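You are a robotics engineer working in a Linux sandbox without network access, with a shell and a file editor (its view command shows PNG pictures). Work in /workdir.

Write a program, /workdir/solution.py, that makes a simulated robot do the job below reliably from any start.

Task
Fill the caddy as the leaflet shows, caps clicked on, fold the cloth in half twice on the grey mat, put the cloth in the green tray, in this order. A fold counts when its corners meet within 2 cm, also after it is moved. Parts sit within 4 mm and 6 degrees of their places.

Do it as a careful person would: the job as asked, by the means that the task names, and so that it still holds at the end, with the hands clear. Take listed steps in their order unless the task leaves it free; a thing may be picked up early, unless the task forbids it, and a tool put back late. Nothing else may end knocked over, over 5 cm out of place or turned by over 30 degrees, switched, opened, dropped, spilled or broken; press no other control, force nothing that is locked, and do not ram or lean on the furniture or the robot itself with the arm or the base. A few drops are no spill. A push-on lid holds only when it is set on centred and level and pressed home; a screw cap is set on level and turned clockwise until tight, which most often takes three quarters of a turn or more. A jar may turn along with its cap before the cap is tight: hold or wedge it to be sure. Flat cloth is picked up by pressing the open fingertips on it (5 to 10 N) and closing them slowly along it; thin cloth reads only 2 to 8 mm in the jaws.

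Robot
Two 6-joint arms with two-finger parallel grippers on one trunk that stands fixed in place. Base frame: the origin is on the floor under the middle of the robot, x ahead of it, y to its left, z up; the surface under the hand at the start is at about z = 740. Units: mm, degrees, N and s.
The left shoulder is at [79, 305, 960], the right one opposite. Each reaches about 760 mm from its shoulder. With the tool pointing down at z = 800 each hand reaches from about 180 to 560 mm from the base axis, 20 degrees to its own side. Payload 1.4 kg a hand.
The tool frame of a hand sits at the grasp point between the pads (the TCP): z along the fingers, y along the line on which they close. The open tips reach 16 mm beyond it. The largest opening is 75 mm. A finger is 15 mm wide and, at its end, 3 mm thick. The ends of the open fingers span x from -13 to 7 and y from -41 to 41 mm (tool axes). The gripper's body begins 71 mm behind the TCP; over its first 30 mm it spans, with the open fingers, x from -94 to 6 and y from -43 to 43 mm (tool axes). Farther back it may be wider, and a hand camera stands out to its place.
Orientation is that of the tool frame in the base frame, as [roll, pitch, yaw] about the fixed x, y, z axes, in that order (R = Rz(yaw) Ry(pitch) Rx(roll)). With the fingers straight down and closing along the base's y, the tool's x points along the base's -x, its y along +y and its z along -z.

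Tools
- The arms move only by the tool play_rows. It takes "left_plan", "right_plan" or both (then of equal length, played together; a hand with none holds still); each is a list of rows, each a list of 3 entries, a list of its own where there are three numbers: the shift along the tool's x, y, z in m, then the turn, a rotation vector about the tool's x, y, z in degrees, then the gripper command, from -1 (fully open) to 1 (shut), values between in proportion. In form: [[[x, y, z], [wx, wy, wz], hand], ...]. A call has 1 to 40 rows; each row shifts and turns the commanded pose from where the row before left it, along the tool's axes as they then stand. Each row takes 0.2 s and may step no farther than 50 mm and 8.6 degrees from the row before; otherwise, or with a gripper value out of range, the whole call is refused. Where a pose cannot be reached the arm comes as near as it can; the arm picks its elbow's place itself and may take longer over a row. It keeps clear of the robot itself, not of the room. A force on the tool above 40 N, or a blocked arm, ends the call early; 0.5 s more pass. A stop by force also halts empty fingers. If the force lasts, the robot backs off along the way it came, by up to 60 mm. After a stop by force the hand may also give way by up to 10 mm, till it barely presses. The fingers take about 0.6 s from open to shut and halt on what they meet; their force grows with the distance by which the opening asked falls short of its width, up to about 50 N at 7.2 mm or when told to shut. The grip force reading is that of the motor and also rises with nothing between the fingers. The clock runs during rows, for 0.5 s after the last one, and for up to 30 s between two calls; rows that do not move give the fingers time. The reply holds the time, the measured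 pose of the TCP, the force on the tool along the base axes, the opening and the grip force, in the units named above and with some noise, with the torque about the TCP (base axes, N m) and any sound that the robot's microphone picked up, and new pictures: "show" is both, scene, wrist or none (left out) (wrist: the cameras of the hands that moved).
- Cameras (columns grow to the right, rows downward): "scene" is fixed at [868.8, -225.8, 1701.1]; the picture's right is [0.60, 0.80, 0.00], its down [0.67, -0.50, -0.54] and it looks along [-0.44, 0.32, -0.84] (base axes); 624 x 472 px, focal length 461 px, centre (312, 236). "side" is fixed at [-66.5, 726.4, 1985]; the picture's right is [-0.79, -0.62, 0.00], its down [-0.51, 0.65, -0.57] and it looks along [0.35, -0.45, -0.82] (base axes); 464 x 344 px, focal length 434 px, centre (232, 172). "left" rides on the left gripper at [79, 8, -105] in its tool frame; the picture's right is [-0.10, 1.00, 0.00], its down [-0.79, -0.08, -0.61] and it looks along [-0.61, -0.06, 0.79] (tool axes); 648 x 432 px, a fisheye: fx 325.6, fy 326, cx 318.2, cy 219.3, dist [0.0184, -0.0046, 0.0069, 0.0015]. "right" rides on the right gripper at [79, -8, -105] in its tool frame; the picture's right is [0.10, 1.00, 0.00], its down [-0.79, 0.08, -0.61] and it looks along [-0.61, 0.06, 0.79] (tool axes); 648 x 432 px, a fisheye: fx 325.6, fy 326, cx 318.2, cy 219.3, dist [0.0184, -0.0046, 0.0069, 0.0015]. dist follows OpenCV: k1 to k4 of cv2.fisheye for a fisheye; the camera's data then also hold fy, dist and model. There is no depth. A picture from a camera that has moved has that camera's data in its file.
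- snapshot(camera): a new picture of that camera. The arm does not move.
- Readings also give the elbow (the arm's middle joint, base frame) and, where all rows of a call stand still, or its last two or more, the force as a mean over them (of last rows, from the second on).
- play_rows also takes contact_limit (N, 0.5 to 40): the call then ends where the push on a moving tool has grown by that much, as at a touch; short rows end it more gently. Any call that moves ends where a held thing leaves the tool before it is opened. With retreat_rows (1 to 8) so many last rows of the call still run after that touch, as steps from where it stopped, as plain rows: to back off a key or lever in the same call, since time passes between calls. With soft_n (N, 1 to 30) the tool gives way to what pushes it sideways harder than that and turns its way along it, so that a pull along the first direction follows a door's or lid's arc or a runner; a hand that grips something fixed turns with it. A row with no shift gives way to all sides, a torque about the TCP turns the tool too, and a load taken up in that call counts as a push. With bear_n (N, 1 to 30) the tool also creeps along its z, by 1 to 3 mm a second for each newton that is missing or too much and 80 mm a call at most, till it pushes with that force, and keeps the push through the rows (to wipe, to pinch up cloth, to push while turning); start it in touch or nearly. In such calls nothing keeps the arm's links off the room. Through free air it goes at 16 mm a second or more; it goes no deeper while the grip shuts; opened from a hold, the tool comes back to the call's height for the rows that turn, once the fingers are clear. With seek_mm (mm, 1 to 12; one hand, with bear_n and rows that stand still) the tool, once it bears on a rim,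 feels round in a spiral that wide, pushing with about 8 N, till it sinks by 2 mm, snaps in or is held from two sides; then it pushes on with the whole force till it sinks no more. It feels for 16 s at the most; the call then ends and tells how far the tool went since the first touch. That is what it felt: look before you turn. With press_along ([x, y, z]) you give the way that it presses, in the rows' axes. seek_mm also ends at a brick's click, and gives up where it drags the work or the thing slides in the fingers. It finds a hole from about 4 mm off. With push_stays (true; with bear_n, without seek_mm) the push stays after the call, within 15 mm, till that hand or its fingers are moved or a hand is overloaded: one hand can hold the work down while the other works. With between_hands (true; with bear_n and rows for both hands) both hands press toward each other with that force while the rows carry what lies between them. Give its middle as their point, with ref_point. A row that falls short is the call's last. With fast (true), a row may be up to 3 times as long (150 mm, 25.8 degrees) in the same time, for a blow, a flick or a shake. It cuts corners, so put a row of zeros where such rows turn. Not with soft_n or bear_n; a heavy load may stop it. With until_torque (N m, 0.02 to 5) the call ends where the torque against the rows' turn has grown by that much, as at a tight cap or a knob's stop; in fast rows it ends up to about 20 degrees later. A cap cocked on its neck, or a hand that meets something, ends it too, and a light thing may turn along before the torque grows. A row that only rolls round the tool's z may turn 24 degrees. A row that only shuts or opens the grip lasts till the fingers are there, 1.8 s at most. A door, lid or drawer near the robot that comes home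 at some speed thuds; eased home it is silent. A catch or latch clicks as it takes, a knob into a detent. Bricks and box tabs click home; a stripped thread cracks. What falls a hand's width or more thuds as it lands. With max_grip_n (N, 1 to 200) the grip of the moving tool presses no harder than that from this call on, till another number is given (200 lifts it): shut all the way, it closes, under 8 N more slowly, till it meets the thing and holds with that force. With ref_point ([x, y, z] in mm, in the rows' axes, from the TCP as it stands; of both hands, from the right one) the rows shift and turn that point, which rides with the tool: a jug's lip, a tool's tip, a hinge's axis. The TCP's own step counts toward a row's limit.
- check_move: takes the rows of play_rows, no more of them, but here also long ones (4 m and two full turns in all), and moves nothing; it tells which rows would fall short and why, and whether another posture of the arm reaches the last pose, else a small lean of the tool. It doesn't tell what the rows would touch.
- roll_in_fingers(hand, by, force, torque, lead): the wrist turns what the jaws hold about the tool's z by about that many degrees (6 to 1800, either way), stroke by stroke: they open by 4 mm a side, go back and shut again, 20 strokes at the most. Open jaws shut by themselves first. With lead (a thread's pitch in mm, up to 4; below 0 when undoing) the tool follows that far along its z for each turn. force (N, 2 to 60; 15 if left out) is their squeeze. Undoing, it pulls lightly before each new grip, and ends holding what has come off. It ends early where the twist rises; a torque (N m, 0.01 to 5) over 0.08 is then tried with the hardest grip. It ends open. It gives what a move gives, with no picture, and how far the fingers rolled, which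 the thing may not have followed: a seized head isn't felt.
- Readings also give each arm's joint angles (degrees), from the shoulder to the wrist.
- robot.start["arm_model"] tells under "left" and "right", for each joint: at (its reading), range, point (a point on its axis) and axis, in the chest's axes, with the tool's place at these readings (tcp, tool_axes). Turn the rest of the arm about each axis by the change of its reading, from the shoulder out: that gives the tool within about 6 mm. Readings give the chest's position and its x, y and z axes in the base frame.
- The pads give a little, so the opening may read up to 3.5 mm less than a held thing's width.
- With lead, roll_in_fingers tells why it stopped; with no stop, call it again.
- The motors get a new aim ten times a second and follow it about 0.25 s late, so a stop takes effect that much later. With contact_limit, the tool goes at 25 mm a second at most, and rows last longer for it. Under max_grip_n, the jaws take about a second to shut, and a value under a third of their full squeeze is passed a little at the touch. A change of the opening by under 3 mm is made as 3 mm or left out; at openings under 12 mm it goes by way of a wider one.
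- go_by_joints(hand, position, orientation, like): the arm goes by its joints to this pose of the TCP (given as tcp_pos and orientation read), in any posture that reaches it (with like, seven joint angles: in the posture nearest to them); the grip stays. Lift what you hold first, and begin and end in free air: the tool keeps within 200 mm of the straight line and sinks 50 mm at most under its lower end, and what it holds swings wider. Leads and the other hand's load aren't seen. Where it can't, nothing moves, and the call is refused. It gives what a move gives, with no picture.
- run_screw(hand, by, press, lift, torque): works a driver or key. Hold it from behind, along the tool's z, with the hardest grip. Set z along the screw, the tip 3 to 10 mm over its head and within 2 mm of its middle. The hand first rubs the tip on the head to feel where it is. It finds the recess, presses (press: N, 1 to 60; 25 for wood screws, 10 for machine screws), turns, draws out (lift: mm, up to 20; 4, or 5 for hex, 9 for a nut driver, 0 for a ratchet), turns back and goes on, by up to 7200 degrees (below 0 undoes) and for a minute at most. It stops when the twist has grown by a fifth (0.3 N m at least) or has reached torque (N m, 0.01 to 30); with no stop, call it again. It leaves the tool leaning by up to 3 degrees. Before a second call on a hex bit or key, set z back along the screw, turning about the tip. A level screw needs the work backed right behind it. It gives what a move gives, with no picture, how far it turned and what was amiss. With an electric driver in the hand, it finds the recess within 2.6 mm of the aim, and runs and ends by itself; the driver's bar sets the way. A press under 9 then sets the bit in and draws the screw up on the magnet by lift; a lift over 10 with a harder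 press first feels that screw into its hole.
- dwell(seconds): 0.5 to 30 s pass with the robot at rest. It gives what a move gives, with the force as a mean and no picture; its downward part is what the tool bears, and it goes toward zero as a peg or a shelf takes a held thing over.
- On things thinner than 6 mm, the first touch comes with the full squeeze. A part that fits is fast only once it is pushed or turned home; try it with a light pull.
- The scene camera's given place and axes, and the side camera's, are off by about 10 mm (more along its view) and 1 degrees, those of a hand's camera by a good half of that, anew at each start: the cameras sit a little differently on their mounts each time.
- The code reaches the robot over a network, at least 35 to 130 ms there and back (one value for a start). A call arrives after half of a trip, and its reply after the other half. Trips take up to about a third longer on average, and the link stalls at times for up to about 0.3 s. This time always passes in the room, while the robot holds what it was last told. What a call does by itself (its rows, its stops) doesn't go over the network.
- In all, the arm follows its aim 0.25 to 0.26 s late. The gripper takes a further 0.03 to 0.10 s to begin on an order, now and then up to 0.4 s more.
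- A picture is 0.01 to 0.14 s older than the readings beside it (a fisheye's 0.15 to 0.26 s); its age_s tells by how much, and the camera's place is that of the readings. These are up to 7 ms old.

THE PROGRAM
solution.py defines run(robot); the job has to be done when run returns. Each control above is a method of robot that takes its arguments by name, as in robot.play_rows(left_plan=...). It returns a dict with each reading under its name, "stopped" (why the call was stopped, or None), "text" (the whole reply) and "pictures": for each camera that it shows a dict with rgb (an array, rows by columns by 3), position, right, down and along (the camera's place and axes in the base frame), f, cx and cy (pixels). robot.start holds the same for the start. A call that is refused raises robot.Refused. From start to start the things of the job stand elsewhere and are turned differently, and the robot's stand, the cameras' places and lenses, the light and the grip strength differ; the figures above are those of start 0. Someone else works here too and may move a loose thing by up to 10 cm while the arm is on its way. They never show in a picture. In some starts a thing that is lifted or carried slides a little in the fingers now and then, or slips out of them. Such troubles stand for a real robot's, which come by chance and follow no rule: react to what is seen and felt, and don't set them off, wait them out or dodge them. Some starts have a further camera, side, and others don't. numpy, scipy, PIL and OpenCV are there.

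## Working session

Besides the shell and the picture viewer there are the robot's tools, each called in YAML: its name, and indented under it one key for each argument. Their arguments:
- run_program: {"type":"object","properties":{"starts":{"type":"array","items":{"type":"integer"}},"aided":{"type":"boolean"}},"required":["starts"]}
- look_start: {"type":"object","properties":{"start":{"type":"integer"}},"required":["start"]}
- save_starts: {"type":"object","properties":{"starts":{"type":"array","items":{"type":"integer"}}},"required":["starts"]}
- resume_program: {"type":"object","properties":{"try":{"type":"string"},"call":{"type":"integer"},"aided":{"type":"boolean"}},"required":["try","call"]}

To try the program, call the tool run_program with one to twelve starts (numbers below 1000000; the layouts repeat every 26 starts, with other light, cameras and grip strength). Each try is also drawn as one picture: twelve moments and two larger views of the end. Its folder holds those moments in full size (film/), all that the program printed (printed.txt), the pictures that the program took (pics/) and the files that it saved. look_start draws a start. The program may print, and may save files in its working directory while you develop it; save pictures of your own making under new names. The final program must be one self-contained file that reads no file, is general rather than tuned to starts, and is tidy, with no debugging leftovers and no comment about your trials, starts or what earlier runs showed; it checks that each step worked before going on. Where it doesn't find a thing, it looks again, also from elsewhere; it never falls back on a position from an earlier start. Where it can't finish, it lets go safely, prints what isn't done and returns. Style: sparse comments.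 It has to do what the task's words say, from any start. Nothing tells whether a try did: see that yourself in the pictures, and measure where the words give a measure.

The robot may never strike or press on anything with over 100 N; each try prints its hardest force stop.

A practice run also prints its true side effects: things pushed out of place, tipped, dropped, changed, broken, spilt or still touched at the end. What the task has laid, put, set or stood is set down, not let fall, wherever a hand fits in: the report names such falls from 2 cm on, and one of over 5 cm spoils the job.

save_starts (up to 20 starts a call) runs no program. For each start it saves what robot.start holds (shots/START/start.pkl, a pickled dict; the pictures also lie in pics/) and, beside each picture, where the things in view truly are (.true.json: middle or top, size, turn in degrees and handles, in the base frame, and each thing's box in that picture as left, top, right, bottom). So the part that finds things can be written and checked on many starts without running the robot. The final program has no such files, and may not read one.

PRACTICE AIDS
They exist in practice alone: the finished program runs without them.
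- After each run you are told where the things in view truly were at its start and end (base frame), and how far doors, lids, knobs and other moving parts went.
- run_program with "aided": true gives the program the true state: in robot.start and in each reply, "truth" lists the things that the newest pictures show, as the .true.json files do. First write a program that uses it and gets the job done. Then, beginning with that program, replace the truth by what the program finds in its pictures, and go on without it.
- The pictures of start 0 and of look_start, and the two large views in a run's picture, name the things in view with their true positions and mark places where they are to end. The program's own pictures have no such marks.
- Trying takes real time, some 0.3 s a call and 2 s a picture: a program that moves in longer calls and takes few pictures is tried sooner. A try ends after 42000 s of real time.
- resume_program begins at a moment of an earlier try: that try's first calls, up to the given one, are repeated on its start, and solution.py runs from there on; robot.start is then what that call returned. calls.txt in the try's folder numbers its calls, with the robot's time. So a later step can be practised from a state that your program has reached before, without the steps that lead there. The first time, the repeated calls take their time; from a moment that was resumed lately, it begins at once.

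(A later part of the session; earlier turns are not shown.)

```bash
cd /workdir; cat src/j_hands.py src/k_caddy.py
```

```text
SIGHT = unit([-.3, 0, .95])
SQUEEZE = {MARKER: 30, CAP: 30, BOTTLE: 20, ERASER: 25, CADDY: 40}
TIPPED = 12.
END_FOR_END = Pose(CAP_LENGTH * UP, rot(1, 180))
ON_TABLE, IN_CADDY, UNMOVED = [6, 6, 1, .4, .4, 6], [1.5, 1.5, 1.5, 1.5, 1.5, 1], [.4, .4, .3, .2, .2, .3]
GRIPPED, SLID, TURNED = [1.5, .7, .6, .5, .8, .5], [5, .7, 5, 2, .3, 2], [4, .7, 2, 1, 5, 1]


class Hands(Planner):
    """Finds, takes and puts down rigid things."""

    def gaze(self, spot, distance=220., skip=(), along_=None, arms=None, near=None, unlike=()):
        """A picture of a spot: from above, or at a slant along a given direction; and not like earlier views."""
        draw = lambda low, high: self.chance.uniform(low, high, 4000)
        for farthest, arm in product((1.7, 2.4), arms or self.arms):
            R = aim(draw(-130, 130), draw(-40, 65), draw(-40, 40))
            rays, far = R @ SIGHT, draw(farthest / 2, farthest)
            eyes = spot - (distance * far)[:, None] * rays
            q = arm.joints(Pose(eyes - R @ arm.mount.p, R))
            angle = 5 * (1 + rays[:, 2]) if along_ is None else 8 * np.abs(np.abs(rays @ along_) - .75)
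            cost = (norm((q - arm.q) * EFFORT) / 70 if near is None else norm((q - near) * EFFORT) / 15) + 2 * far + angle
            cost += sum(8 * np.maximum(1 - norm(rays - unit(spot - view.pose.p)) / .7, 0) for view in unlike)
            good = np.nonzero((slack(q) > 5) & (rays[:, 2] < -.45) & (q[:, 1] > -30))[0]
            good = good[np.argsort(cost[good])][:250]
            if len(good):
                if not self.other(arm).held:
                    self.park(self.other(arm))
                balls = arm.balls(q[good], OPEN, arm.load())
                good = good[(gap(self.obstacles(arm), balls) > 22) & (gap(self.other(arm).solids(), balls, 50) > 40)]
                sights = spot - rays[good, None] * np.arange(25., 300, 5)[:, None]
                cost[good] += 4 * (gap(self.scenery(skip), np.dstack([sights, np.zeros(sights.shape[:2])])) < 15)
            if len(good):
                self.travel(arm, q[good[cost[good].argmin()]])
                if not arm.held:
                    arm.grip = -1.
                return self.look(arm)
        raise Stuck('no camera can be brought to look there')

    def blockers(self, thing, view):
        held = view.arm.held
        return self.scenery([thing]) + ([solid.at(view.tool * view.arm.hold) for solid in held.shape.solids] if held else [])

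    def alike(self, thing):
        return [solid for other in self.markers + self.caps if other is not thing and other.colour == thing.colour for solid in other.solids()]

    def refit(self, thing, view, reaches=(14, 8, 4, 2), least=.5, hidden_counts=False):
        """Corrects the pose of a thing from a picture; tells whether it was seen there."""
        measure = lambda spread, reaches: fit(thing.shape, thing.pose, [view], spread, reaches, self.blockers(thing, view), about=thing.middle())
        pose, score = measure(IN_CADDY if thing.base else ON_TABLE, reaches)
        if thing is self.caddy and 0 <= score < .7:
            unmoved, doubt = measure(UNMOVED, (3, 2))
            log('   unmoved? %.2f / %.2f' % (doubt, score), pose.p - thing.pose.p)  # dev
            if doubt > score - .15:
                pose, score = unmoved, max(score, doubt)
        self.note('refit', thing, pose, score)  # dev
        if score > least:
            self.shift(thing, pose)
        return score > least or hidden_counts and score < 0

    def inspect(self, thing, unlike=()):
        return self.gaze(thing.middle(), 200., [thing], thing.pose.R[:, 2] if thing.shape is CAP else None, unlike=unlike)

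    def find(self, thing):
        """Looks at a thing where it was last seen; failing that, ever wider around."""
        views, last = [], thing.pose and thing.middle()
        for _ in range(3 * bool(thing.pose)):
            views.append(self.inspect(thing, views))
            if self.refit(thing, views[-1], least=.6):
                return views[-1]
            self.locate(thing, views)
        sweeps = [(self.left, self.on_mat(0, 330), 8, 200), (self.left, self.on_mat(0, 100), 8, 200), (self.right, self.on_mat(0, -250), 8, 200)]
        for sweep in [(view.arm, last, 5, 90) for view in views[:1]] + sweeps[::-1 if thing is self.tray else 1]:
            if self.locate(thing, self.tour(*sweep)) and self.refit(thing, view := self.inspect(thing)):
                return view
        raise Lost(f'the {thing.name} was not found')

    def facing(self, cap, view):
        """Above zero where the cap's pose starts at its open end, which looks dark."""
        eye = cap.pose.inv().carry(view.pose.p[None])[0]
        end = CAP_LENGTH * (eye[2] > CAP_LENGTH / 2)
        level = lambda points: sample(view.colour, view.pixels(cap.pose.carry(np.array(points, float)))).max(1) + .005
        centre = np.percentile(level(np.concatenate([circle(0, 0, end, radius, 8) for radius in (1.5, 3.5, 5.5)])), 15)
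        ring, side = np.median(level(circle(0, 0, end, 8.8))), np.median(level([[*(10 * unit(eye[:2])), z] for z in range(8, 33, 6)]))
        log('   cap end %.2f ring %.2f side %.2f' % (centre, ring, side)); self.crop(view, cap.middle(), 'end')  # dev
        plain = np.clip(abs(unit(eye - end * UP)[2]) * 4 - 1, 0, 1)
        return plain * np.clip(np.log(centre / np.sqrt(ring * side) / .53), -.7, .7) * (1 if end else -1)

    def face_cap(self, cap, view):
        views, vote = [view], self.facing(cap, view)
        while abs(vote) < .3 and len(views) < 3:
            views.append(self.inspect(cap, views))
            vote += self.facing(cap, views[-1]) if self.refit(cap, views[-1]) else 0
        if vote < 0:
            cap.pose = cap.pose * END_FOR_END

    def relax(self, arm):
        self.play({arm: np.linspace(arm.order, arm.q, 4)[1:]})
        arm.lead[:] = 0

    def take(self, thing, stance):
        arm, planned = stance.arm, thing.pose
        self.park(self.other(arm))
        self.grip(arm, stance.opening, 1)
        self.travel(arm, arm.joints(stance.tool.shifted(stance.way)))
        view = self.look(arm)
        self.crop(view, thing.middle(), 'pre')  # dev
        if not self.refit(thing, view) or norm((thing.pose * planned.inv() * stance.tool).p - stance.tool.p) > 8:
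            raise Stuck(f'the {thing.name} has moved')
        tool, way = thing.pose * planned.inv() * stance.tool, unit(stance.way)
        tool = Pose(tool.p, rot(2, bearing((tool.R @ stance.tool.R.T)[:, 0])) @ stance.tool.R)
        self.glide(arm, tool.shifted(22 * way))
        self.settle(arm, (tool * Pose(PAD)).p + 22 * way, PAD, 1.5)
        self.glide(arm, tool, 8)
        self.settle(arm, (tool * Pose(PAD)).p, PAD, 1., 2)
        if norm((arm.tool() * Pose(PAD)).p - (tool * Pose(PAD)).p) > 6:
            self.relax(arm)
            self.glide(arm, arm.tool().shifted(stance.way), 12)
            raise Stuck(f'the fingers met something beside the {thing.name}')
        self.grip(arm, 0, 1, max_grip_n=SQUEEZE[thing.shape])
        arm.held, arm.hold, arm.grasp, thing.base = thing, stance.hold, stance.hold, None
        log('   gripped', arm.opening, 'of', stance.width, 'miss', (tool.inv() * arm.tool()).p)  # dev
        if not -5 < arm.opening - stance.width < 5:
            self.let_go(arm, stance.way, stance.opening)
            raise Stuck(f'the {thing.name} was missed')
        self.glide(arm, arm.tool().shifted(35 * UP), 10)

    def slides(self, arm, swings, lengths):
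        """Poses into which the held thing may have turned and slid."""
        axis = arm.grasp.R[:, 0 if arm.held.shape is ERASER else 2]
        return [Pose(PAD, rot(1, swing)) * arm.grasp.shifted(length * axis - PAD) for swing in swings for length in lengths]

    def swing(self, arm):
        """By how much the held thing has turned between the fingers, as the other hand's camera sees it; None if it does not."""
        thing, tool, other = arm.held, arm.tool(), self.other(arm)
        try:
            view = self.gaze((tool * arm.hold * Pose(thing.shape.middle)).p, along_=tool.R[:, 1], arms=[other])
        except Stuck:
            return None
        finally:
            self.park(other)
        measure = lambda start: fit(thing.shape, start, [view], [6, 3, 6, 2, 8, 2], (10, 6, 3, 2), arm.solids() + self.scenery(), tool, PAD)
        hold, score = max(map(measure, self.slides(arm, range(-36, 37, 12), (-10, 0, 10))), key=lambda found: found[1])
        log('   swing %.2f' % score, turn_of(hold.R @ arm.grasp.R.T), 'tilt %.0f true' % np.degrees(np.arccos((tool * hold).R[2, 2])), [t.get('tilt') for k, t in self.robot.truth.items() if 'bottle' in k]); self.crop(view, tool.p, 'swing')  # dev
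        return turn_of(hold.R @ arm.grasp.R.T)[1] if score > .5 else None

    def check_hold(self, arm, view, doubtful=False):
        """Measures how the thing lies in the fingers, where it may have slid or turned."""
        thing = arm.held
        if arm.opening < 9:
            raise Slipped(thing.name)

        def measure(start, spread):
            hold, score = fit(thing.shape, start, [view], spread, (8, 5, 3, 2), frame=view.tool, about=PAD, alike=self.alike(thing))
            return hold, score, score - norm((hold * arm.grasp.inv() * Pose(PAD)).p - PAD) / 80 - norm(turn_of(hold.R @ arm.grasp.R.T)) / 100

        hold, score, _ = measure(arm.grasp, GRIPPED)
        swing = self.swing(arm) if thing.shape is BOTTLE and (doubtful or score < .65) else None
        turned = swing is not None and abs(swing) > 3
        if turned or 0 <= score < .65:
            swings, spread = ((0, -12, 12, -25, 25), TURNED) if swing is None else ([swing], SLID)
            slid, better, _ = max((measure(start, spread) for start in self.slides(arm, swings, (0, -7, 7, -14, 14))), key=lambda found: found[2])
            log('   slid? %.2f -> %.2f' % (score, better))  # dev
            if turned or better > max(score + .15, .6):
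                arm.grasp, arm.hold, hold, score = slid, slid, slid, better
        log('   hold %.2f' % score, (hold * arm.grasp.inv() * Pose(PAD)).p - PAD, turn_of(hold.R @ arm.grasp.R.T), arm.opening)  # dev
        if score > .4:
            arm.hold = hold

    def let_go(self, arm, way, opening):
        thing = arm.held
        self.grip(arm, opening, 3)
        thing.pose, arm.held = arm.tool() * arm.hold, None
        self.glide(arm, arm.tool().shifted(way), 12)

    def align(self, arm, base, target, within):
        """Brings the held thing to a pose that is given relative to a base, watching both; fails if the base has gone."""
        for _ in range(5):
            view = self.look(arm)
            self.crop(view, (base.pose * target).p, 'put')  # dev
            self.check_hold(arm, view)
            if view.sees((base.pose * target).carry(np.array([[0, 0, -12.]])))[0] and not self.refit(base, view, (8, 4, 2), .35, True):
                return False
            now, goal = arm.tool() * arm.hold, base.pose * target
            miss, skew = goal.p - now.p, norm(turn_of(now.R.T @ goal.R))
            log('   miss', miss, 'skew %.1f' % skew)  # dev
            if skew > 7:
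                return False
            if norm(miss[:2]) < 2 * within and abs(miss[2]) < 4 and skew < 2:
                self.settle(arm, goal.p, arm.hold.p, within)
                break
            if skew > 1.5 or norm(miss) > 15:
                self.glide(arm, goal.shifted(2 * UP) * arm.hold.inv(), 10)
            self.settle(arm, goal.p, arm.hold.p, within)
        return True

    def slant(self, arm, entry):
        """The side to which a round thing can best be tipped over its hole, so that one edge of it dips in."""
        sides = rot(2, np.arange(0, 360, 30))[..., 0]
        tools = Pose(entry.p, turn(TIPPED * np.cross(UP, sides)) @ entry.R) * arm.hold.inv()
        q = np.array([arm.joints(tools.shifted(shift)) for shift in (14 * UP - 4 * sides, 3 * sides - 10 * UP)])
        room = gap(self.surroundings(arm, []), arm.balls(np.nan_to_num(q), arm.opening), 12.).min(0)
        return sides[np.argmax(np.minimum(room, 2 * slack(q).min(0)) - 12 * tools.R[:, 2, 2] + self.chance.uniform(0, 1, len(sides)))]

    def entry(self, arm, seat, goal):
        """The pose from which the held thing is felt into its seat, and the side on which it then touches the wall."""
        shape, side, R = arm.held.shape, 0 * UP, goal.R
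        if shape in (MARKER, BOTTLE):
            side = self.slant(arm, goal.shifted(seat.depth * UP))
            R = turn(TIPPED * np.cross(UP, side)) @ R
        if shape is ERASER:
            side = -seat.frame().R[:, 1]
        pose = Pose(goal.p - 3.3 * side, R)
        return pose.shifted((seat.mouth() + 4.5 - shape.bottom(pose)) * UP), side

    def leaving(self, arm, seat):
        options = self.leaves(arm, arm.held, seat, Holds(stack([arm.hold]), [arm.opening + 1], [0]))
        log('   put cost %.0f' % options.cost.min(), self.desc(options.stance(0, options.cost.argmin())))  # dev
        return options.stance(0, options.cost.argmin()) if np.isfinite(options.cost.min()) else None

    def lower(self, arm, goal, height, leeway=10., shift=0.):
        """Brings the held thing upright to a height over its goal; sideways it stays where it is, within a leeway."""
        off = ((arm.tool() * arm.hold).p + shift - goal.p) * [1, 1, 0]
        self.glide(arm, goal.shifted(off * leeway / max(norm(off), leeway, .01) + height * UP) * arm.hold.inv(), 5, False)
        log('   lowered', (arm.tool() * arm.hold).p - goal.p)  # dev

    def set_down(self, arm, seat):
        """Puts the held thing on the table."""
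        thing = arm.held
        self.check_hold(arm, self.look(arm), True)
        raised = (Seat(None, list(seat.poses().shifted(height * UP)), 0, seat.costs) for height in (0, 4, 9, 15))
        stance = next(filter(None, (self.leaving(arm, seat) for seat in raised)), None)
        if not stance:
            raise Stuck(f'the {thing.name} cannot be put down as it is held')
        goal = stance.tool * arm.hold
        self.travel(arm, arm.joints(stance.tool.shifted(28 * UP)))
        self.settle(arm, goal.p + 24 * UP, arm.hold.p, 2, 2)
        self.lower(arm, goal, -2)
        self.relax(arm)
        self.let_go(arm, stance.way, stance.opening + 1)
        thing.pose = goal.shifted((TABLE - thing.shape.bottom(goal)) * UP)

    def enter(self, arm, seat, side, goal):
        """Feels the held thing into its seat; tells whether it went in."""
        shifts = [-8 * UP, 7 * side - 3 * UP, -5 * UP] if side.any() else [-14 * UP]
        across = np.cross(UP, side) if side.any() else arm.tool().R[:, 1]
        for k, shift in enumerate(shifts + [6 * across - UP, -12 * across - UP, 6 * across - 2 * UP]):
            self.push(arm, shift, arm.hold.p)
            now = arm.tool() * arm.hold
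            log('   dip', now.p - goal.p, '%.1f' % (seat.mouth() - arm.held.shape.bottom(now)))  # dev
            if k >= len(shifts) - 1 and arm.held.shape.bottom(now) < seat.mouth() - 5.5:
                break
        else:
            return False
        leeway = 2.5 if arm.held.shape in (MARKER, BOTTLE) else 10.
        if side.any():
            self.lower(arm, goal, max(now.p[2] - 4 - goal.p[2], 0), leeway, -1.5 * side)
        for leeway in (leeway, 0):
            self.lower(arm, goal, -1, leeway)
            if (arm.tool() * arm.hold).p[2] < goal.p[2] + 8:
                return True
        return False

    def insert(self, arm, seat):
        """Brings the held thing into a seat in the caddy and lets go of it there."""
        thing, base, sure, stance, misses = arm.held, seat.base, False, None, 0
        for _ in range(6):
            stance = self.leaving(arm, seat) or sure and stance
            if not stance or misses > 1 + (thing.shape is not CAP):
                break
            goal = stance.tool * stance.hold
            entry, side = self.entry(arm, seat, goal)
            place, entry = base.pose.inv() * goal, base.pose.inv() * entry
            hover = lambda: arm.joints((base.pose * entry).shifted(5 * UP) * arm.hold.inv())
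            if not sure:
                view = self.gaze([*goal.p[:2], seat.mouth()], 170., [base], arms=[arm], near=hover())
                self.crop(view, base.middle(), 'base')  # dev
                self.check_hold(arm, view, K('doubt', False))
                if not self.refit(base, view):
                    self.find(self.caddy)
                    continue
            if slack(hover()) < 0:
                continue
            self.travel(arm, hover())
            sure, snaps = self.align(arm, base, entry, .8), self.snaps
            if sure and self.enter(arm, seat, side, base.pose * place):
                self.crop(self.look(arm), goal.p, 'seated')  # dev
                thing.clicked = thing.shape is CAP and self.press(arm, snaps)
                self.relax(arm)
                self.let_go(arm, stance.way, stance.opening + 1)
                if base.base:
                    base.pose = self.seat(base).poses()[0]
                thing.pose, thing.base = base.pose * seat.places[0], base
                return
            misses += sure
            self.relax(arm)
            self.lift(arm, seat.mouth() + 10)
            if sure and thing.shape is BOTTLE:
                self.check_hold(arm, self.look(arm), True)
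        raise Stuck(f'the {thing.name} does not go in')

    def lift(self, arm, level):
        """Lifts the held thing straight up till it clears a level."""
        height = level - arm.held.shape.bottom(arm.tool() * arm.hold)
        if height > 1:
            self.nudge(arm, height * UP, arm.hold.p, int(height / 7) + 1)

    def put(self, arm, seat):
        (self.insert if seat.base else self.set_down)(arm, seat)

    def press(self, arm, snaps):
        """Presses the held cap home, ever harder; tells whether more than so many snaps have been heard."""
        with suppress(Halted):
            self.grip(arm, 0, 1, max_grip_n=200)
            for force in range(6, 34, 3):
                self.play({arm: np.linspace(arm.order, self.bearing_on(arm, -force * UP, arm.hold.p), 4)[1:]})
                log('   press', force, (arm.tool() * arm.hold).p, arm.force, self.snaps - snaps)  # dev
                if self.snaps > snaps:
                    break
        return self.snaps > snaps

    def push(self, arm, shift, point, rows=3):
        """Adds a shift to what the strong joints are told, whatever holds the tool back."""
        change = np.r_[np.linalg.solve(arm.levers(point)[:, :3], shift), 0, 0, 0]
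        lead = np.where(np.abs(change) > .025, np.sign(change), arm.lead)
        start, arm.lead = arm.order + STICTION * (lead - arm.lead), lead
        self.play({arm: start + np.outer(np.arange(1, rows + 1) / rows, change)})
class Filler(Hands):
    """Fills the caddy: markers, then caps, then eraser and bottle."""

    def sequence(self):
        far = lambda thing: -norm((self.caddy.pose * Pose(HOLES[thing.colour])).p - SHOULDER['left'])
        return sorted(self.markers, key=far) + sorted(self.caps, key=far) + [self.eraser, self.bottle]

    @contextmanager
    def foreseen(self, things):
        """The table as it will be when these things are in their seats; their present places count as taken."""
        poses, fixtures = [thing.pose for thing in things], self.fixtures
        self.fixtures = fixtures + [solid for thing in things for solid in thing.solids()]
        for thing in things:
            thing.pose = self.seat(thing).poses()[0]
        try:
            yield
        finally:
            self.fixtures = fixtures
            for thing, pose in zip(things, poses):
                thing.pose = pose

    def taking(self, thing):
        return min([(options.cost[:, 0] + options.holds.cost).min() for options in self.takes(thing)] + [HOPELESS])

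    def seating(self, thing):
        with self.foreseen(self.markers + self.caps):
            holds = HOLDS[thing.shape]
            return min((self.leaves(self.left, thing, self.seat(thing), holds).cost.min(1) + holds.cost).min(), HOPELESS)

    def better_stand(self):
        """A slightly different place for the empty caddy, where it bars a thing or a seat; otherwise None."""
        tests = [(self.taking, thing) for thing in self.sequence() if thing.pose] + [(self.seating, self.eraser)]
        tests = [(test, thing) for test, thing in tests if test(thing) > 38]
        if not tests:
            return None
        solids, stand = self.fixtures[1:] + self.scenery([self.caddy]), self.caddy.pose
        shifts = [0 * UP] + [30 * heading(way) for way in range(0, 360, 60)]
        tried = [(stand.shifted(shift) * flat(0, 0, 0, yaw), norm(shift) / 8 + abs(yaw) / 5) for shift in shifts for yaw in (0, -20, 20)]
        costs = []
        for self.caddy.pose, effort in tried:
            balls = carry_balls(self.caddy.pose, CADDY.balls)
            free = gap(solids, balls) > 6 and (carry_balls(self.mat.inv(), balls)[:, 1] - balls[:, 3]).min() > MAT_HALF - 15
            costs.append(effort - 10 * (effort == 0) + sum(test(thing) for test, thing in tests) if free or effort == 0 else np.inf)
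        self.caddy.pose = stand
        log('stand', [thing.name for _, thing in tests], np.array(costs))  # dev
        return Seat(None, [tried[np.argmin(costs)][0]], 0) if np.argmin(costs) else None

    def clearing_ahead(self, thing):
        """A place for a thing that the markers, once they stand, would bar; otherwise None."""
        now, sequence = self.taking(thing), self.sequence()
        with self.foreseen(sequence[:sequence.index(thing)]):
            return self.clearings(thing, self.seat(thing)) if self.taking(thing) > max(now + 4, 18) else None

    def spot(self, thing):
        view = self.find(thing)
        if thing.shape is CAP:
            self.face_cap(thing, view)

    def rescue(self):
        """After a step that failed: lifts the hands clear, and puts down what they still hold."""
        for arm in self.arms:
            for attempt in range(3):
                with suppress(Stuck):
                    thing = arm.held
                    if thing:
                        self.grip(arm, 0, 2)
                    if thing and arm.opening < 9:
                        thing.pose, arm.held = arm.tool() * arm.hold, None
                        thing.pose.p[2] = TABLE + 10
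                    if arm.tool().p[2] < TABLE + 190:
                        self.glide(arm, arm.tool().shifted(40 * UP), 10)
                    if arm.held:
                        self.put(arm, self.clearings(thing, self.seat(thing) if thing.shape in RESTS else None))
                    break

    def bring(self, thing, where):
        """Moves a thing that is in the way to the place that a function names, if it names one."""
        for attempt in range(3):
            try:
                if not (thing.pose and where()):
                    return
                log('BRING', thing.name, self.robot.n)  # dev
                self.spot(thing)
                seat = where()
                stance = seat and self.choose(thing, self.takes(thing), seat)[1]
                if stance:
                    self.take(thing, stance)
                    self.put(stance.arm, seat)
                    self.find(thing)
                return
            except Stuck as trouble:
                log('   STUCK', trouble, self.robot.n)  # dev
                self.rescue()

    def sits(self, thing, view):
        """Tells whether a picture shows a thing in its seat."""
        seat = self.seat(thing).poses()[0]
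        seat = seat * flat(0, 0, 0, 180 * (thing.pose.R[:, 0] @ seat.R[:, 0] < 0))
        pose, score = fit(thing.shape, seat, [view], [3, 3, 3, 3, 3, 3], (10, 6, 3, 2), self.blockers(thing, view), about=thing.middle())
        miss, tilt = (pose * Pose(thing.shape.middle)).p - (seat * Pose(thing.shape.middle)).p, np.degrees(norm(pose.R[:2, 2]))
        self.note('seated? %s tilt %.1f' % (miss, tilt), thing, pose, score)  # dev
        near = norm(miss[:2]) < 6.5 and -6 < miss[2] < 0 if thing.shape is CAP else norm(miss) < 4.5
        return score > .45 and tilt < 4.5 and near

    def seated(self, thing):
        views = []
        for _ in range(3):
            views.append(self.gaze(thing.middle(), 190., [thing], UP, unlike=views))
            self.crop(views[-1], thing.middle(), 'check')  # dev
            if not self.refit(self.caddy, views[-1], least=.4, hidden_counts=True):
                self.find(self.caddy)
            elif self.sits(thing, views[-1]):
                return True
        return False

    def place(self, thing):
        for attempt in range(9):
            log(thing.name, attempt, self.robot.n)  # dev
            try:
                if thing.clicked or thing.base and self.seated(thing):
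                    return
                if any(arm.held for arm in self.arms):
                    raise Stuck('a hand is not free')
                self.spot(thing)
                goal = self.seat(thing)
                stance, seat = self.plan(thing, goal)
                log('   take', self.desc(stance), 'cost %.0f' % self.plan_cost, seat is goal)  # dev
                self.take(thing, stance)
                self.put(stance.arm, seat)
            except Stuck as trouble:
                log('   STUCK', trouble, self.robot.n)  # dev
                thing.failures += 1 + 2 * isinstance(trouble, Lost)
                self.rescue()
                if thing.failures > 5:
                    break
        raise Stuck(f'the {thing.name} is not in its place')

    def fill(self):
        self.find(self.caddy)
        self.bring(self.caddy, self.better_stand)
        for thing in self.caps + [self.eraser, self.bottle]:
            self.bring(thing, lambda: self.clearing_ahead(thing))
        for thing in self.sequence() + [self.eraser]:
            self.place(thing)
            self.mark(thing.name)  # dev
```

```bash
cd /workdir; cat src/i_plan.py src/h_survey.py
```

```text
PAD = np.array([.75, 0, 9])
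HOPELESS = 100.
SPINS = Pose(np.zeros(3), rot(2, np.arange(0, 360, 10)))
HALF_TURNS = Pose(np.zeros(3), rot(2, np.array([0, 180])))
CORNERS = np.array([[-5.5, 0, 16, 0], [7, 0, 16, 0], [-62, 0, -38, 0], [-88, 0, -49, 0], [79, 0, -105, 18]])


def stack(poses):
    return Pose([pose.p for pose in poses], [pose.R for pose in poses])


class Holds:
    """Poses of a thing in the tool's frame, with the width between the jaws and how poor each hold is."""

    def __init__(self, pose, width, cost):
        self.pose, self.width, self.cost = pose, np.array(width, float), np.array(cost, float)

    def __getitem__(self, index):
        return Holds(self.pose[index], self.width[index], self.cost[index])

    def across(self):
        return np.abs(self.pose.R[..., 1, 2]) < .5


def holds_on(shape, stations, ends=(), rolls=(0,)):
    """Holds across a thing at stations (x, y, z, width, cost), and by its two ends."""
    rows = [(*station, depth, roll, swing) for station in stations for depth in (7, 10, 13) for roll in rolls for swing in range(0, 360, 6)]
    rows += [(*station, depth, 90, swing) for station in ends for depth in (9, 13) for swing in (0, 3, 7)]
    rows = np.array(rows, float)
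    width, cost, depth, roll, swing = rows[:, 3:].T
    R = rot(1, swing) @ rot(0, roll)
    pose = Pose(PAD + np.outer(depth - PAD[2], UP) - (R @ rows[:, :3, None])[..., 0], R)
    body = hand_balls('left', OPEN)
    free = gap(shape.solids, carry_balls(pose.inv(), body[body[:, 3] > 0])) > 8
    return Holds(pose, width, cost + np.interp(depth, [7, 10, 13], [0, 1, 5]))[free]


HOLDS = {MARKER: holds_on(MARKER, [(0, 0, 46, 18, 1), (0, 0, 60, 18, 0), (0, 0, 96, 17.3, 2), (0, 0, 105, 14, 4)]),
         CAP: holds_on(CAP, [(0, 0, 11, 20, 2), (0, 0, 20, 20, 0), (0, 0, 29, 20, .5)], [(0, 0, 20, 39.5, 1)]),
         BOTTLE: holds_on(BOTTLE, [(0, 0, 48, 36.5, 0), (0, 0, 66, 36.5, 0), (0, 0, 95, 22, 5)]),
         ERASER: holds_on(ERASER, [(x, 0, 22, 44.5, abs(x) / 20) for x in (-45, -30, -15, 0, 15, 30, 45)]),
         CADDY: holds_on(CADDY, [(x, 30, 36, 40, abs(x) / 20) for x in (-44, 0, 44)], rolls=(0, 180))}
RESTS = {MARKER: [lying(-64, 0, 9, 0)], CAP: [lying(-20, 0, 10, 0)] * 2 + [Pose()], BOTTLE: [Pose()], ERASER: [Pose()]}
SKEWS = {CAP: [(yaw, 0) for yaw in (-15, 15, -28, 28)], MARKER: [(-12, 0), (12, 0)], BOTTLE: [], CADDY: [(0, -10), (0, 10), (0, -18), (0, 18)],
         ERASER: [(yaw, lean) for yaw in (0, -15, 15) for lean in (0, -10, 10, -18, 18)][1:]}


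class Seat:
    """Where a thing belongs: poses relative to a base, how poor each is, and how deep the thing is sunk."""

    def __init__(self, base, places, depth, costs=0.):
        self.base, self.places, self.depth, self.costs = base, stack(places), depth, costs

    def frame(self):
        return self.base.pose if self.base else Pose()

    def poses(self):
        return self.frame() * self.places

    def mouth(self):
        return self.poses().p[0, 2] + self.depth


class Stance:
    """Where a hand takes or leaves a thing, and the way by which the empty hand comes or goes."""

    def __init__(self, arm, holds, opening, tool, way):
        self.arm, self.hold, self.width, self.opening, self.tool, self.way = arm, holds.pose, float(holds.width), opening, tool, way


class Options:
    """The costs of an arm having a thing at each of some poses, for each of some holds.

    A skew (yaw, lean) sets the jaws at a slant; they straighten the thing as they close."""

    def __init__(self, arm, shape, poses, holds, solids, spare, lift, skew=(0, 0)):
        self.arm, self.holds, self.spare = arm, holds, spare + .5 * np.hypot(*skew)
        twins = {ERASER: HALF_TURNS, CADDY: HALF_TURNS[:1]}.get(shape, SPINS)
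        pads = (poses[:, None] * twins[None] * (holds.pose.inv() * Pose(PAD))[:, None, None])[...]
        slant = rot(2, skew[0]) @ turn(skew[1] * poses.R[:, :, 0])
        self.tools = Pose(pads.p - .2 * abs(skew[1]) * UP, slant[:, None] @ pads.R) * Pose(-PAD)
        low = carry_balls(self.tools, CORNERS)
        index = np.nonzero((self.tools.R[..., 2, 2] < .1) & ((low[..., 2] - low[..., 3]).min(-1) > TABLE - 2))
        cost, tools = np.full(self.tools.R.shape[:3], np.inf), self.tools[index]
        balls = carry_balls(poses, shape.balls)
        above = (balls[..., 2] + balls[..., 3]).max(-1)[index[1]] - tools.p[:, 2]
        rise = UP - tools.R[..., 1] * tools.R[:, 2:, 1]
        ways = np.where(above[:, None] < 25, (above[:, None] + 42) * unit(rise), (50 + 35 * tools.R[:, 2:, 2] ** 2) * -tools.R[..., 2])
        reach = np.min([slack(arm.joints(tools.shifted(shift))) for shift in (0, lift * UP, ways)], 0)
        clear = np.where(reach > 1.5, 14., -1)
        for shift in (0 * ways, ways / 2, 0 * ways + lift * UP, ways, ways / 4, 0 * ways + lift / 2 * UP):
            for width in np.unique(holds.width):
                left = np.nonzero((clear > 1.5) & (holds.width[index[0]] == width))[0]
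                for part in np.array_split(left, len(left) // 1500 + 1):
                    balls = arm.balls(np.nan_to_num(arm.joints(tools[part].shifted(shift[part]))), width + self.spare)
                    balls[..., 3] += 4 * (balls[..., 3] > 0)
                    clear[part] = np.minimum(clear[part], gap(solids, balls, 14.))
        if any(skew):
            clear[gap(solids[2:], carry_balls(tools * holds.pose[index[0]], shape.balls), 1.) < -2] = -1
        cost[index] = np.where(clear > 1.5, 30 / np.maximum(clear, 1) + 40 / (np.clip(reach, 0, 25) + 2), np.inf)
        self.ways = np.zeros(cost.shape + (3,))
        self.ways[index] = ways
        self.cost, self.spin = cost.min(2) + .5 * np.hypot(*skew), cost.argmin(2)

    def stance(self, hold, pose):
        index = hold, pose, self.spin[hold, pose]
        return Stance(self.arm, self.holds[hold], self.holds.width[hold] + self.spare, self.tools[index], self.ways[index])


class Planner(Survey):
    """Chooses how to take hold of things and where to put them down."""

    def surroundings(self, arm, skip):
        """What a hand must keep off at close quarters; the fingertips may graze the table."""
        return [box(-2000, 2000, -2000, 2000, 0, TABLE - 4), box(-MAT_HALF, MAT_HALF, -MAT_HALF, MAT_HALF, -50, -4).at(self.mat)
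                ] + self.obstacles(arm, skip)[1:]

    def options(self, arm, thing, poses, holds, spare=13, lift=35, skew=(0, 0)):
        return Options(arm, thing.shape, poses, holds, self.surroundings(arm, [thing]), spare, lift, skew)

    def takes(self, thing):
        """Ways to take a thing where it is; slanted ones only where square ones are poor."""
        holds, poses = HOLDS[thing.shape], stack([thing.pose])
        found = [self.options(arm, thing, poses, holds) for arm in self.arms]
        if min((options.cost[:, 0] + holds.cost).min() for options in found) > 15:
            found += [self.options(arm, thing, poses, holds, skew=skew) for arm in self.arms for skew in SKEWS[thing.shape]]
        return [options for options in found if np.isfinite(options.cost).any()]

    def leaves(self, arm, thing, seat, holds):
        options = self.options(arm, thing, seat.poses(), holds, 5, max(seat.depth + 10, 30))
        options.cost = np.where(holds.across()[:, None] | (seat.base is None), options.cost + seat.costs, np.inf)
        return options

    def clearings(self, thing, seat):
        """Places on the bare table to put a thing down, with the cost of bringing it to its seat from there."""
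        draw = lambda low, high: self.chance.uniform(low, high, 1500)
        rests = RESTS[thing.shape]
        kinds = np.arange(1500) % len(rests)
        poses = self.mat * Pose(np.c_[draw(-190, 120), draw(MAT_HALF + 25, 490), draw(-2, -2)], rot(2, draw(0, 360))) * stack(rests)[kinds]
        balls = carry_balls(poses, thing.shape.balls)
        edge = carry_balls(self.mat.inv() * poses, thing.shape.balls)
        room = gap(self.fixtures[1:] + self.scenery([thing]), balls, 40.)
        room[((edge[..., 1] - edge[..., 3]).min(1) < MAT_HALF + 8) | (edge[..., 0].min(1) < -200)] = 0
        best = np.concatenate([np.argsort(-room * (kinds == k), kind='stable')[:36 // len(rests)] for k in range(len(rests))])
        poses, onward, holds = poses[best], np.full(36, np.inf), HOLDS[thing.shape]
        for arm in self.arms:
            cost = self.leaves(arm, thing, seat, holds).cost.min(1) + holds.cost + 6 * (arm is self.right)
            few = self.some(cost)
            onward = np.r_[[onward], self.options(arm, thing, poses, holds[few]).cost + cost[few, None]].min(0)
        return Seat(None, list(poses), 0, np.where(room[best] > 10, onward, np.inf))

    def some(self, cost, count=50):
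        return np.argsort(cost + self.chance.uniform(0, 5, len(cost)))[:min(np.isfinite(cost).sum(), count)]

    def choose(self, thing, takes, seat):
        """The cost and stance of the best take from which the thing can go straight to the seat."""
        best, holds = (np.inf, None), HOLDS[thing.shape]
        for arm in self.arms:
            mine = [options for options in takes if options.arm is arm]
            if mine:
                first = np.array([options.cost[:, 0] for options in mine]) + holds.cost + 6 * (arm is self.right)
                first += self.chance.uniform(0, 8 * thing.failures, first.shape)
                few = self.some(first.min(0), 50 if len(seat.places.p) > 30 else 400)
                cost = first.min(0)[few] + self.leaves(arm, thing, seat, holds[few]).cost.min(1)
                if cost.min() < best[0]:
                    hold = few[cost.argmin()]
                    best = cost.min(), mine[first[:, hold].argmin()].stance(hold, 0)
        return best

    def plan(self, thing, seat):
        """How to take a thing, and where to bring it: to its seat, or to where it can be taken better."""
        takes = self.takes(thing)
        cost, stance = self.choose(thing, takes, seat)
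        if cost > 32 - 6 * thing.failures and takes and thing.shape in RESTS:
            clearing = self.clearings(thing, seat)
            detour = self.choose(thing, takes, clearing)
            if detour[0] < cost:
                (cost, stance), seat = detour, clearing
        self.plan_cost = cost  # dev
        if stance is None:
            raise Stuck(f'no hand can bring the {thing.name} to its place')
        return stance, seat

    def seat(self, thing):
        if thing.shape is MARKER:
            return Seat(self.caddy, [Pose(HOLES[thing.colour] - HOLE_DEPTH * UP)], HOLE_DEPTH)
        if thing.shape is CAP:
            return Seat(self.markers[INKS.index(thing.colour)], [Pose(CAP_SEAT * UP)], MARKER_LENGTH - CAP_SEAT)
        if thing.shape is BOTTLE:
            return Seat(self.caddy, [Pose(RING)], DECK - FLOOR)
        leans, heights = np.array([(lean, height) for lean in (0, 6, 11, 16, 22) for height in (0, 4, 8)]).T
        return Seat(self.caddy, [Pose(POCKET + (height + 22 * np.sin(np.radians(lean))) * UP, rot(0, lean))
                                 for lean, height in zip(leans, heights)], DECK - FLOOR, leans / 6 + heights / 4)
def spot_cloth(picture):
    """Rough place of the cloth in a picture of a fixed camera."""
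    red, green, blue = np.moveaxis(picture['rgb'].astype(float), -1, 0)
    count, _, stats, centres = cv2.connectedComponentsWithStats(np.uint8((blue > 1.5 * red) & (blue > 1.1 * green) & (blue > 50)))
    if count < 2 or stats[1:, 4].max() < (picture['f'] / 15) ** 2:
        return None
    u, v = (centres[1 + stats[1:, 4].argmax()] - [picture['cx'], picture['cy']]) / picture['f']
    ray = np.array(picture['along']) + u * np.array(picture['right']) + v * np.array(picture['down'])
    return picture['position'] + ray * (MAT - picture['position'][2]) / ray[2]


class Survey(Motion):
    """Calibrates the arms and keeps track of what is on the table."""

    def outlooks(self, arm, centre, count, scatter=140.):
        """Joint angles, unlike one another, at which the hand's camera looks down on a part of the table."""
        draw = lambda low, high: self.chance.uniform(low, high, 8000)
        tools = Pose(np.c_[draw(260, 620), centre[1] + draw(-260, 260), draw(925, 1060)], aim(draw(-70, 70), draw(-20, 45), draw(-25, 25)))
        q, eye, ray = arm.joints(tools), (tools * arm.mount).p, tools.R @ unit([-.45, 0, .9])
        miss = norm((eye + ray * ((TABLE - eye[:, 2:]) / ray[:, 2:]) - centre)[:, :2])
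        good = np.nonzero((slack(q) > 6) & (ray[:, 2] < -.4) & (q[:, 1] > -25))[0]
        good = good[np.argsort(miss[good])][:600]
        good = good[gap(self.obstacles(arm) + self.other(arm).solids(), arm.balls(q[good], OPEN, arm.load())) > 25]
        q = q[good[:max(np.sum(miss[good] < scatter), 3 * count)]]
        picked = [0]
        while len(picked) < min(count, len(q)):
            picked.append(int(norm((q[:, None] - q[picked]) * [1.5, 1, 1, 1, 1.5, .7]).min(1).argmax()))
        return list(q[picked]) if len(q) else []

    def tour(self, arm, centre, count, scatter=140.):
        self.park(self.other(arm))
        stops, views = self.outlooks(arm, centre, count, scatter), []
        while stops:
            self.travel(arm, stops.pop(int(np.argmin([norm(q - arm.q) for q in stops]))))
            views.append(self.look(arm))
        return views

    def calibrate(self):
        self.fixtures = [box(170, 2000, -2000, 2000, 0, 875)]
        self.park(self.right)
        self.park(self.left)
        cameras = [name for name in ('scene', 'side') if name in self.robot.start['pictures']]
        spots = (spot_cloth(self.robot.snapshot(camera=name)['pictures'][name]) for name in cameras * 2)
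        middle = next((spot for spot in spots if spot is not None), None)
        if middle is None:
            raise Stuck('the cloth was not found')
        self.fixtures += [box(765, 2000, -2000, 2000, 0, 2000), box(-2000, 2000, middle[1] + 710, 2000, 0, 2000)]
        self.mat, self.views, self.landmarks = None, {}, []
        for arm, side in ((self.left, 230), (self.right, -120)):
            for attempt in range(3):
                self.views[arm] = self.tour(arm, middle + [40, side, 0], 18 + 4 * attempt, 160)
                calibration = Calibration(arm, self.views[arm])
                try:
                    self.mat = calibration.solve(self.mat)
                    break
                except Stuck:
                    calibration.undo()
            else:
                raise Stuck(f'the {arm.side} camera could not be calibrated')
            self.landmarks += list(calibration.landmarks())

    def on_mat(self, x, y, z=0.):
        return self.mat.carry(np.array([[x, y, z]], float))[0]

    def locate(self, thing, views):
        """Searches the views for a thing; tells whether it was found."""
        x, y, _ = self.mat.p
        grid = Map(x - 300, x + 400, y - 560, y + 60, 4) if thing.shape is TRAY else Map(x - 290, x + 310, y - 150, y + 590, 2)
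        contents = [other for other in self.things if thing in (other.base, other.base and other.base.base)]
        best, others = (None, .55), self.scenery([thing] + contents)
        for guess in guesses(thing, views, grid, [marker.colour for marker in self.markers if marker.base]):
            middle = (guess * Pose(thing.shape.middle)).p
            near = sorted((view for view in views if view.sees(middle[None])[0]), key=lambda view: norm(view.pose.p - middle))
            riders = [solid.at(guess * thing.pose.inv()) for other in contents for solid in other.solids()]
            found = fit(thing.shape, guess, near[:6], [10, 10, 3, 1, 1, 10], others=others + riders, about=middle)
            if found[1] > best[1] and gap(others, carry_balls(found[0], thing.shape.balls)) > -6:
                best = found
        if best[0]:
            self.shift(thing, best[0])
            thing.base = None
        return best[0] is not None

    def shift(self, thing, pose):
        """Moves a thing, with all that sits in it."""
        for other in self.things:
            if other.base is thing:
                self.shift(other, pose * thing.pose.inv() * other.pose)
        thing.pose = pose

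    def furnish(self):
        self.mat = self.mat * flat(0, 0, 0, -90 * round(bearing(self.mat.R[:, 0]) / 90))
        self.caddy, self.tray = Thing('caddy', CADDY), Thing('tray', TRAY, 'green')
        self.bottle, self.eraser = Thing('bottle', BOTTLE, 'orange'), Thing('eraser', ERASER, 'yellow')
        self.markers = [Thing(ink + ' marker', MARKER, ink) for ink in INKS]
        self.caps = [Thing(ink + ' cap', CAP, ink) for ink in INKS]
        self.things = [self.caddy, self.tray, self.bottle, self.eraser] + self.markers + self.caps
        points = np.array(self.landmarks)
        points = points[(points[:, 2] > TABLE + 20) & (self.mat.inv().carry(points)[:, 0] > MAT_HALF)]
        self.fixtures = [box(-2000, 2000, -2000, 2000, 0, TABLE), box(-2000, 2000, 760, 2000, -800, 1300).at(self.mat)] + boards(points, self.chance)
        for thing in self.things:
            self.locate(thing, self.views[self.right if thing is self.tray else self.left])
        for marker in self.markers:
            if marker.pose:
                level = flat(*marker.pose.p[:2], TABLE, bearing(marker.pose.R[:, 2]))
                self.fixtures += [box(start, end, -24, 24, 0, 10).at(level) for start, end in RACK_BARS]
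```

```bash
cd /workdir; cat lg.sh sm.sh; ls runs | grep '^154'; ./lg.sh 154_start48 'BRING|STUCK|^stand|cap [0-9]|Stopped' 60
```

```text
#!/bin/bash
# lg.sh RUN_startS 'from-regex' nlines
grep -a -m1 -A$3 -E "$2" runs/$1/out.txt | sed -E 's/ +/ /g; s/\[ /[/g; s/ \]/]/g; s/ tilt None//; s/\.([] ])/\1/g' | cut -c1-${4:-110} | tr '\n' ';'; echo
#!/bin/bash
# sm.sh RUN : short summary of the logs of a run
for d in runs/$1_start*; do echo "== $d"; grep -a "STUCK\|JUMP\|BRING\|^stand\|Error\|^[a-z ]* [2-9] [0-9]*$" $d/out.txt | cut -c1-${2:-110} | head -${3:-12}; echo "snap at: $(grep -a 'press.* 1$' $d/out.txt | awk '{print $2}' | tr '\n' ' ') last: $(grep -a ^checkpoint $d/out.txt | tail -1)"; done
154_start32
154_start35
154_start41
154_start43
154_start44
154_start45
154_start46
154_start47
154_start48
154_start49
154_start50
154_start51
green cap 0 209; refit green cap 0.98 moved [0.8 0.3 0.3] err [0.5 0 0.9] tilt 90; cap end 0.39 ring 0.41 side 0.68; take left tilt 21 q5 16 q6 -28 cost 18 True; refit green cap 0.98 moved [-1 -0.8 0.2] err [-0.5 -0.8 1.1] tilt 90; gripped 19.2 of 20.0 miss [1.3 -0.3 0]; put cost 8 left tilt 72 q5 70 q6 109; hold 1.00 [-1.9 0.3 -0.2] [-0 -0.2 -0] 19.2; refit green marker 0.80 moved [0.7 1.2 0.7] err [0.4 -0.1 -1.7] tilt 0; hold -1.00 [0 0 0] [0 0 0] 19.2; refit green marker 0.74 moved [-0.4 -0.4 -0.5] err [0.1 -0.5 -2.2] tilt 0; miss [-2.1 1 -5.2] skew 1.8; hold -1.00 [0 0 0] [0 0 0] 19.2; refit green marker 0.64 moved [0.4 -0.2 -0] err [0.5 -0.7 -2.2] tilt 0; miss [0.1 0.2 0.1] skew 0.9; dip [-0.4 0.5 21.9] 6.0; lowered [0.6 0.7 1.6]; press 6 [581.2 159.8 841.7] [4 -1.9 4.7] 0; press 9 [580.5 161.1 841] [3.1 -3.6 8.2] 0; press 12 [579.7 162.1 839.2] [-3.1 5 12.2] 0; press 15 [580.2 163.3 837] [-2.6 3.7 15.7] 1;green cap 1 235;checkpoint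 235 green-cap;red cap 0 235; STUCK the red cap was not found 284;red cap 1 284; refit red cap 0.26 moved [0.7 -0.2 0] err [158.3 239 12.3] tilt 90; STUCK the red cap was not found 337;STUCK the red cap is not in its place fill place;
```

```bash
cd /workdir; ls runs/154_start48 | head -20; ls runs/154_start48/pics | wc -l; ls shots/22 shots/22/pics; cat dev/dbg.py | head -80; cat build.py
```

```text
c_085_pre.jpg
c_094_base.jpg
c_096_put.jpg
c_101_put.jpg
c_110_seated.jpg
c_115_check.jpg
c_120_pre.jpg
c_128_base.jpg
c_130_put.jpg
c_135_put.jpg
c_145_seated.jpg
c_150_check.jpg
c_155_pre.jpg
c_163_base.jpg
c_165_put.jpg
c_169_put.jpg
c_177_seated.jpg
c_182_check.jpg
c_187_pre.jpg
c_193_base.jpg
252
shots/22:
pics
start.pkl

shots/22/pics:
000_left.json
000_left.png
000_left.true.json
000_right.json
000_right.png
000_right.true.json
000_scene.json
000_scene.png
000_scene.true.json
000_side.json
000_side.png
000_side.true.json
TRUE_NAME = {'caddy': 'marker caddy', 'eraser': 'board eraser', 'bottle': 'board spray bottle'}
TRUE_MID = {id(CADDY): 23, id(ERASER): 15.5, id(BOTTLE): 58, id(MARKER): 64, id(CAP): 20, id(TRAY): 4}
def _true(self, thing):
    T = self.robot.truth; t = T.get(TRUE_NAME.get(thing.name, thing.name.replace(' cap', ' marker cap'))); m = T.get('grey mat')
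    if t is None or m is None: return None
    return (self.mat * flat(m['top'][0], m['top'][1], MAT).inv()).carry(np.array([t.get('centre') or t['top']], float))[0], t
def _note(self, tag, thing, pose, score=0):
    t = _true(self, thing); c = (pose * Pose(TRUE_MID[id(thing.shape)] * UP)).p
    log('   ', tag, thing.name, '%.2f' % score, 'moved', c - (thing.pose * Pose(TRUE_MID[id(thing.shape)] * UP)).p, *(('err', c - t[0], 'tilt', t[1].get('tilt')) if t else ()))
def _crop(self, view, spot, tag):
    cv2.imwrite('c_%03d_%s.jpg' % (self.robot.n, tag), view.rgb[..., ::-1])
def _desc(self, st):
    q = st.arm.joints(st.tool); return '%s tilt %.0f q5 %.0f q6 %.0f' % (st.arm.side, np.degrees(np.arccos(-st.tool.R[2, 2])), q[4], q[5])
def _shot(self, tag, cam='scene'):
    r = self.robot.snapshot(camera=cam); cv2.imwrite('s_%03d_%s.png' % (self.robot.n, tag), r['pictures'][cam]['rgb'][..., ::-1])
Motion.note, Motion.crop, Motion.desc, Motion.shot, Motion.true = _note, _crop, _desc, _shot, _true
Motion.mark = lambda self, tag: checkpoint(self, tag.replace(' ', '-'))
_look, _states = Motion.look, []
def _logged_look(self, arm):
    v = _look(self, arm)
    if not _states: _states.append(open('states.pkl', 'wb'))
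    pickle.dump((self.robot.n, arm.side, [(a.q, a.opening, a.held and a.held.name, a.hold and (a.hold.p, a.hold.R)) for a in self.arms],
                 {t.name: (t.pose.p, t.pose.R, t.base and t.base.name) for t in self.things if t.pose}, self.robot.truth.get('cloth')), _states[0]); _states[0].flush()
    return v
Motion.look = _logged_look
import sys,glob
parts=[open(f).read().strip('\n') for f in sorted(glob.glob('/workdir/src/[a-z]_*.py'))]
def inline(text):
    import re
    while True:
        m=re.search(r"\bK\('\w+', ",text)
        if not m: return text
        depth,k=1,m.end()
        while depth: depth+={'(':1,')':-1}.get(text[k],0); k+=1
        text=text[:m.start()]+text[m.end():k-1]+text[k:]
def join(parts): return '\n\n\n'.join(parts)+'\n'
open('/workdir/lib.py','w').write(join(parts+[open('/workdir/dev/rec.py').read()]))
if len(sys.argv)>1 and sys.argv[1]=='final': open('/workdir/solution.py','w').write(inline(''.join(l for l in join(parts).splitlines(True) if not l.rstrip().endswith('# dev'))))
elif len(sys.argv)>1: open('/workdir/solution.py','w').write(join(parts+[open('/workdir/dev/'+f+'.py').read() for f in ['rec']+sys.argv[1:]]))
```

```bash
cd /workdir; ls runs/154_start48 | grep -v '^c_' ; ls runs/154_start48/film; python3 - <<'E'
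import cv2,glob,numpy as np
ims=[]
for s in (48,49,51):
    f=sorted(glob.glob(f'runs/154_start{s}/film/*'))
    for k in (0,-1):
        im=cv2.imread(f[k]); ims.append(cv2.resize(im,(624,472)))
cv2.imwrite('tmp/a.png',np.vstack([np.hstack(ims[0::2]),np.hstack(ims[1::2])]))
E
```

```text
calls.txt
ck_115_green-marker_244.4.pkl
ck_150_red-marker_308.2.pkl
ck_182_blue-marker_368.0.pkl
ck_209_black-marker_419.6.pkl
ck_235_green-cap_466.9.pkl
ck_78_survey_168.9.pkl
film
film.png
log.pkl
out.txt
pics
printed.txt
s_078_survey.png
solution.py
states.pkl
text.txt
00_0s.png
01_20s.png
02_55s.png
03_85s.png
04_110s.png
05_169s.png
06_222s.png
07_281s.png
08_348s.png
09_429s.png
10_565s.png
11_689s.png
```

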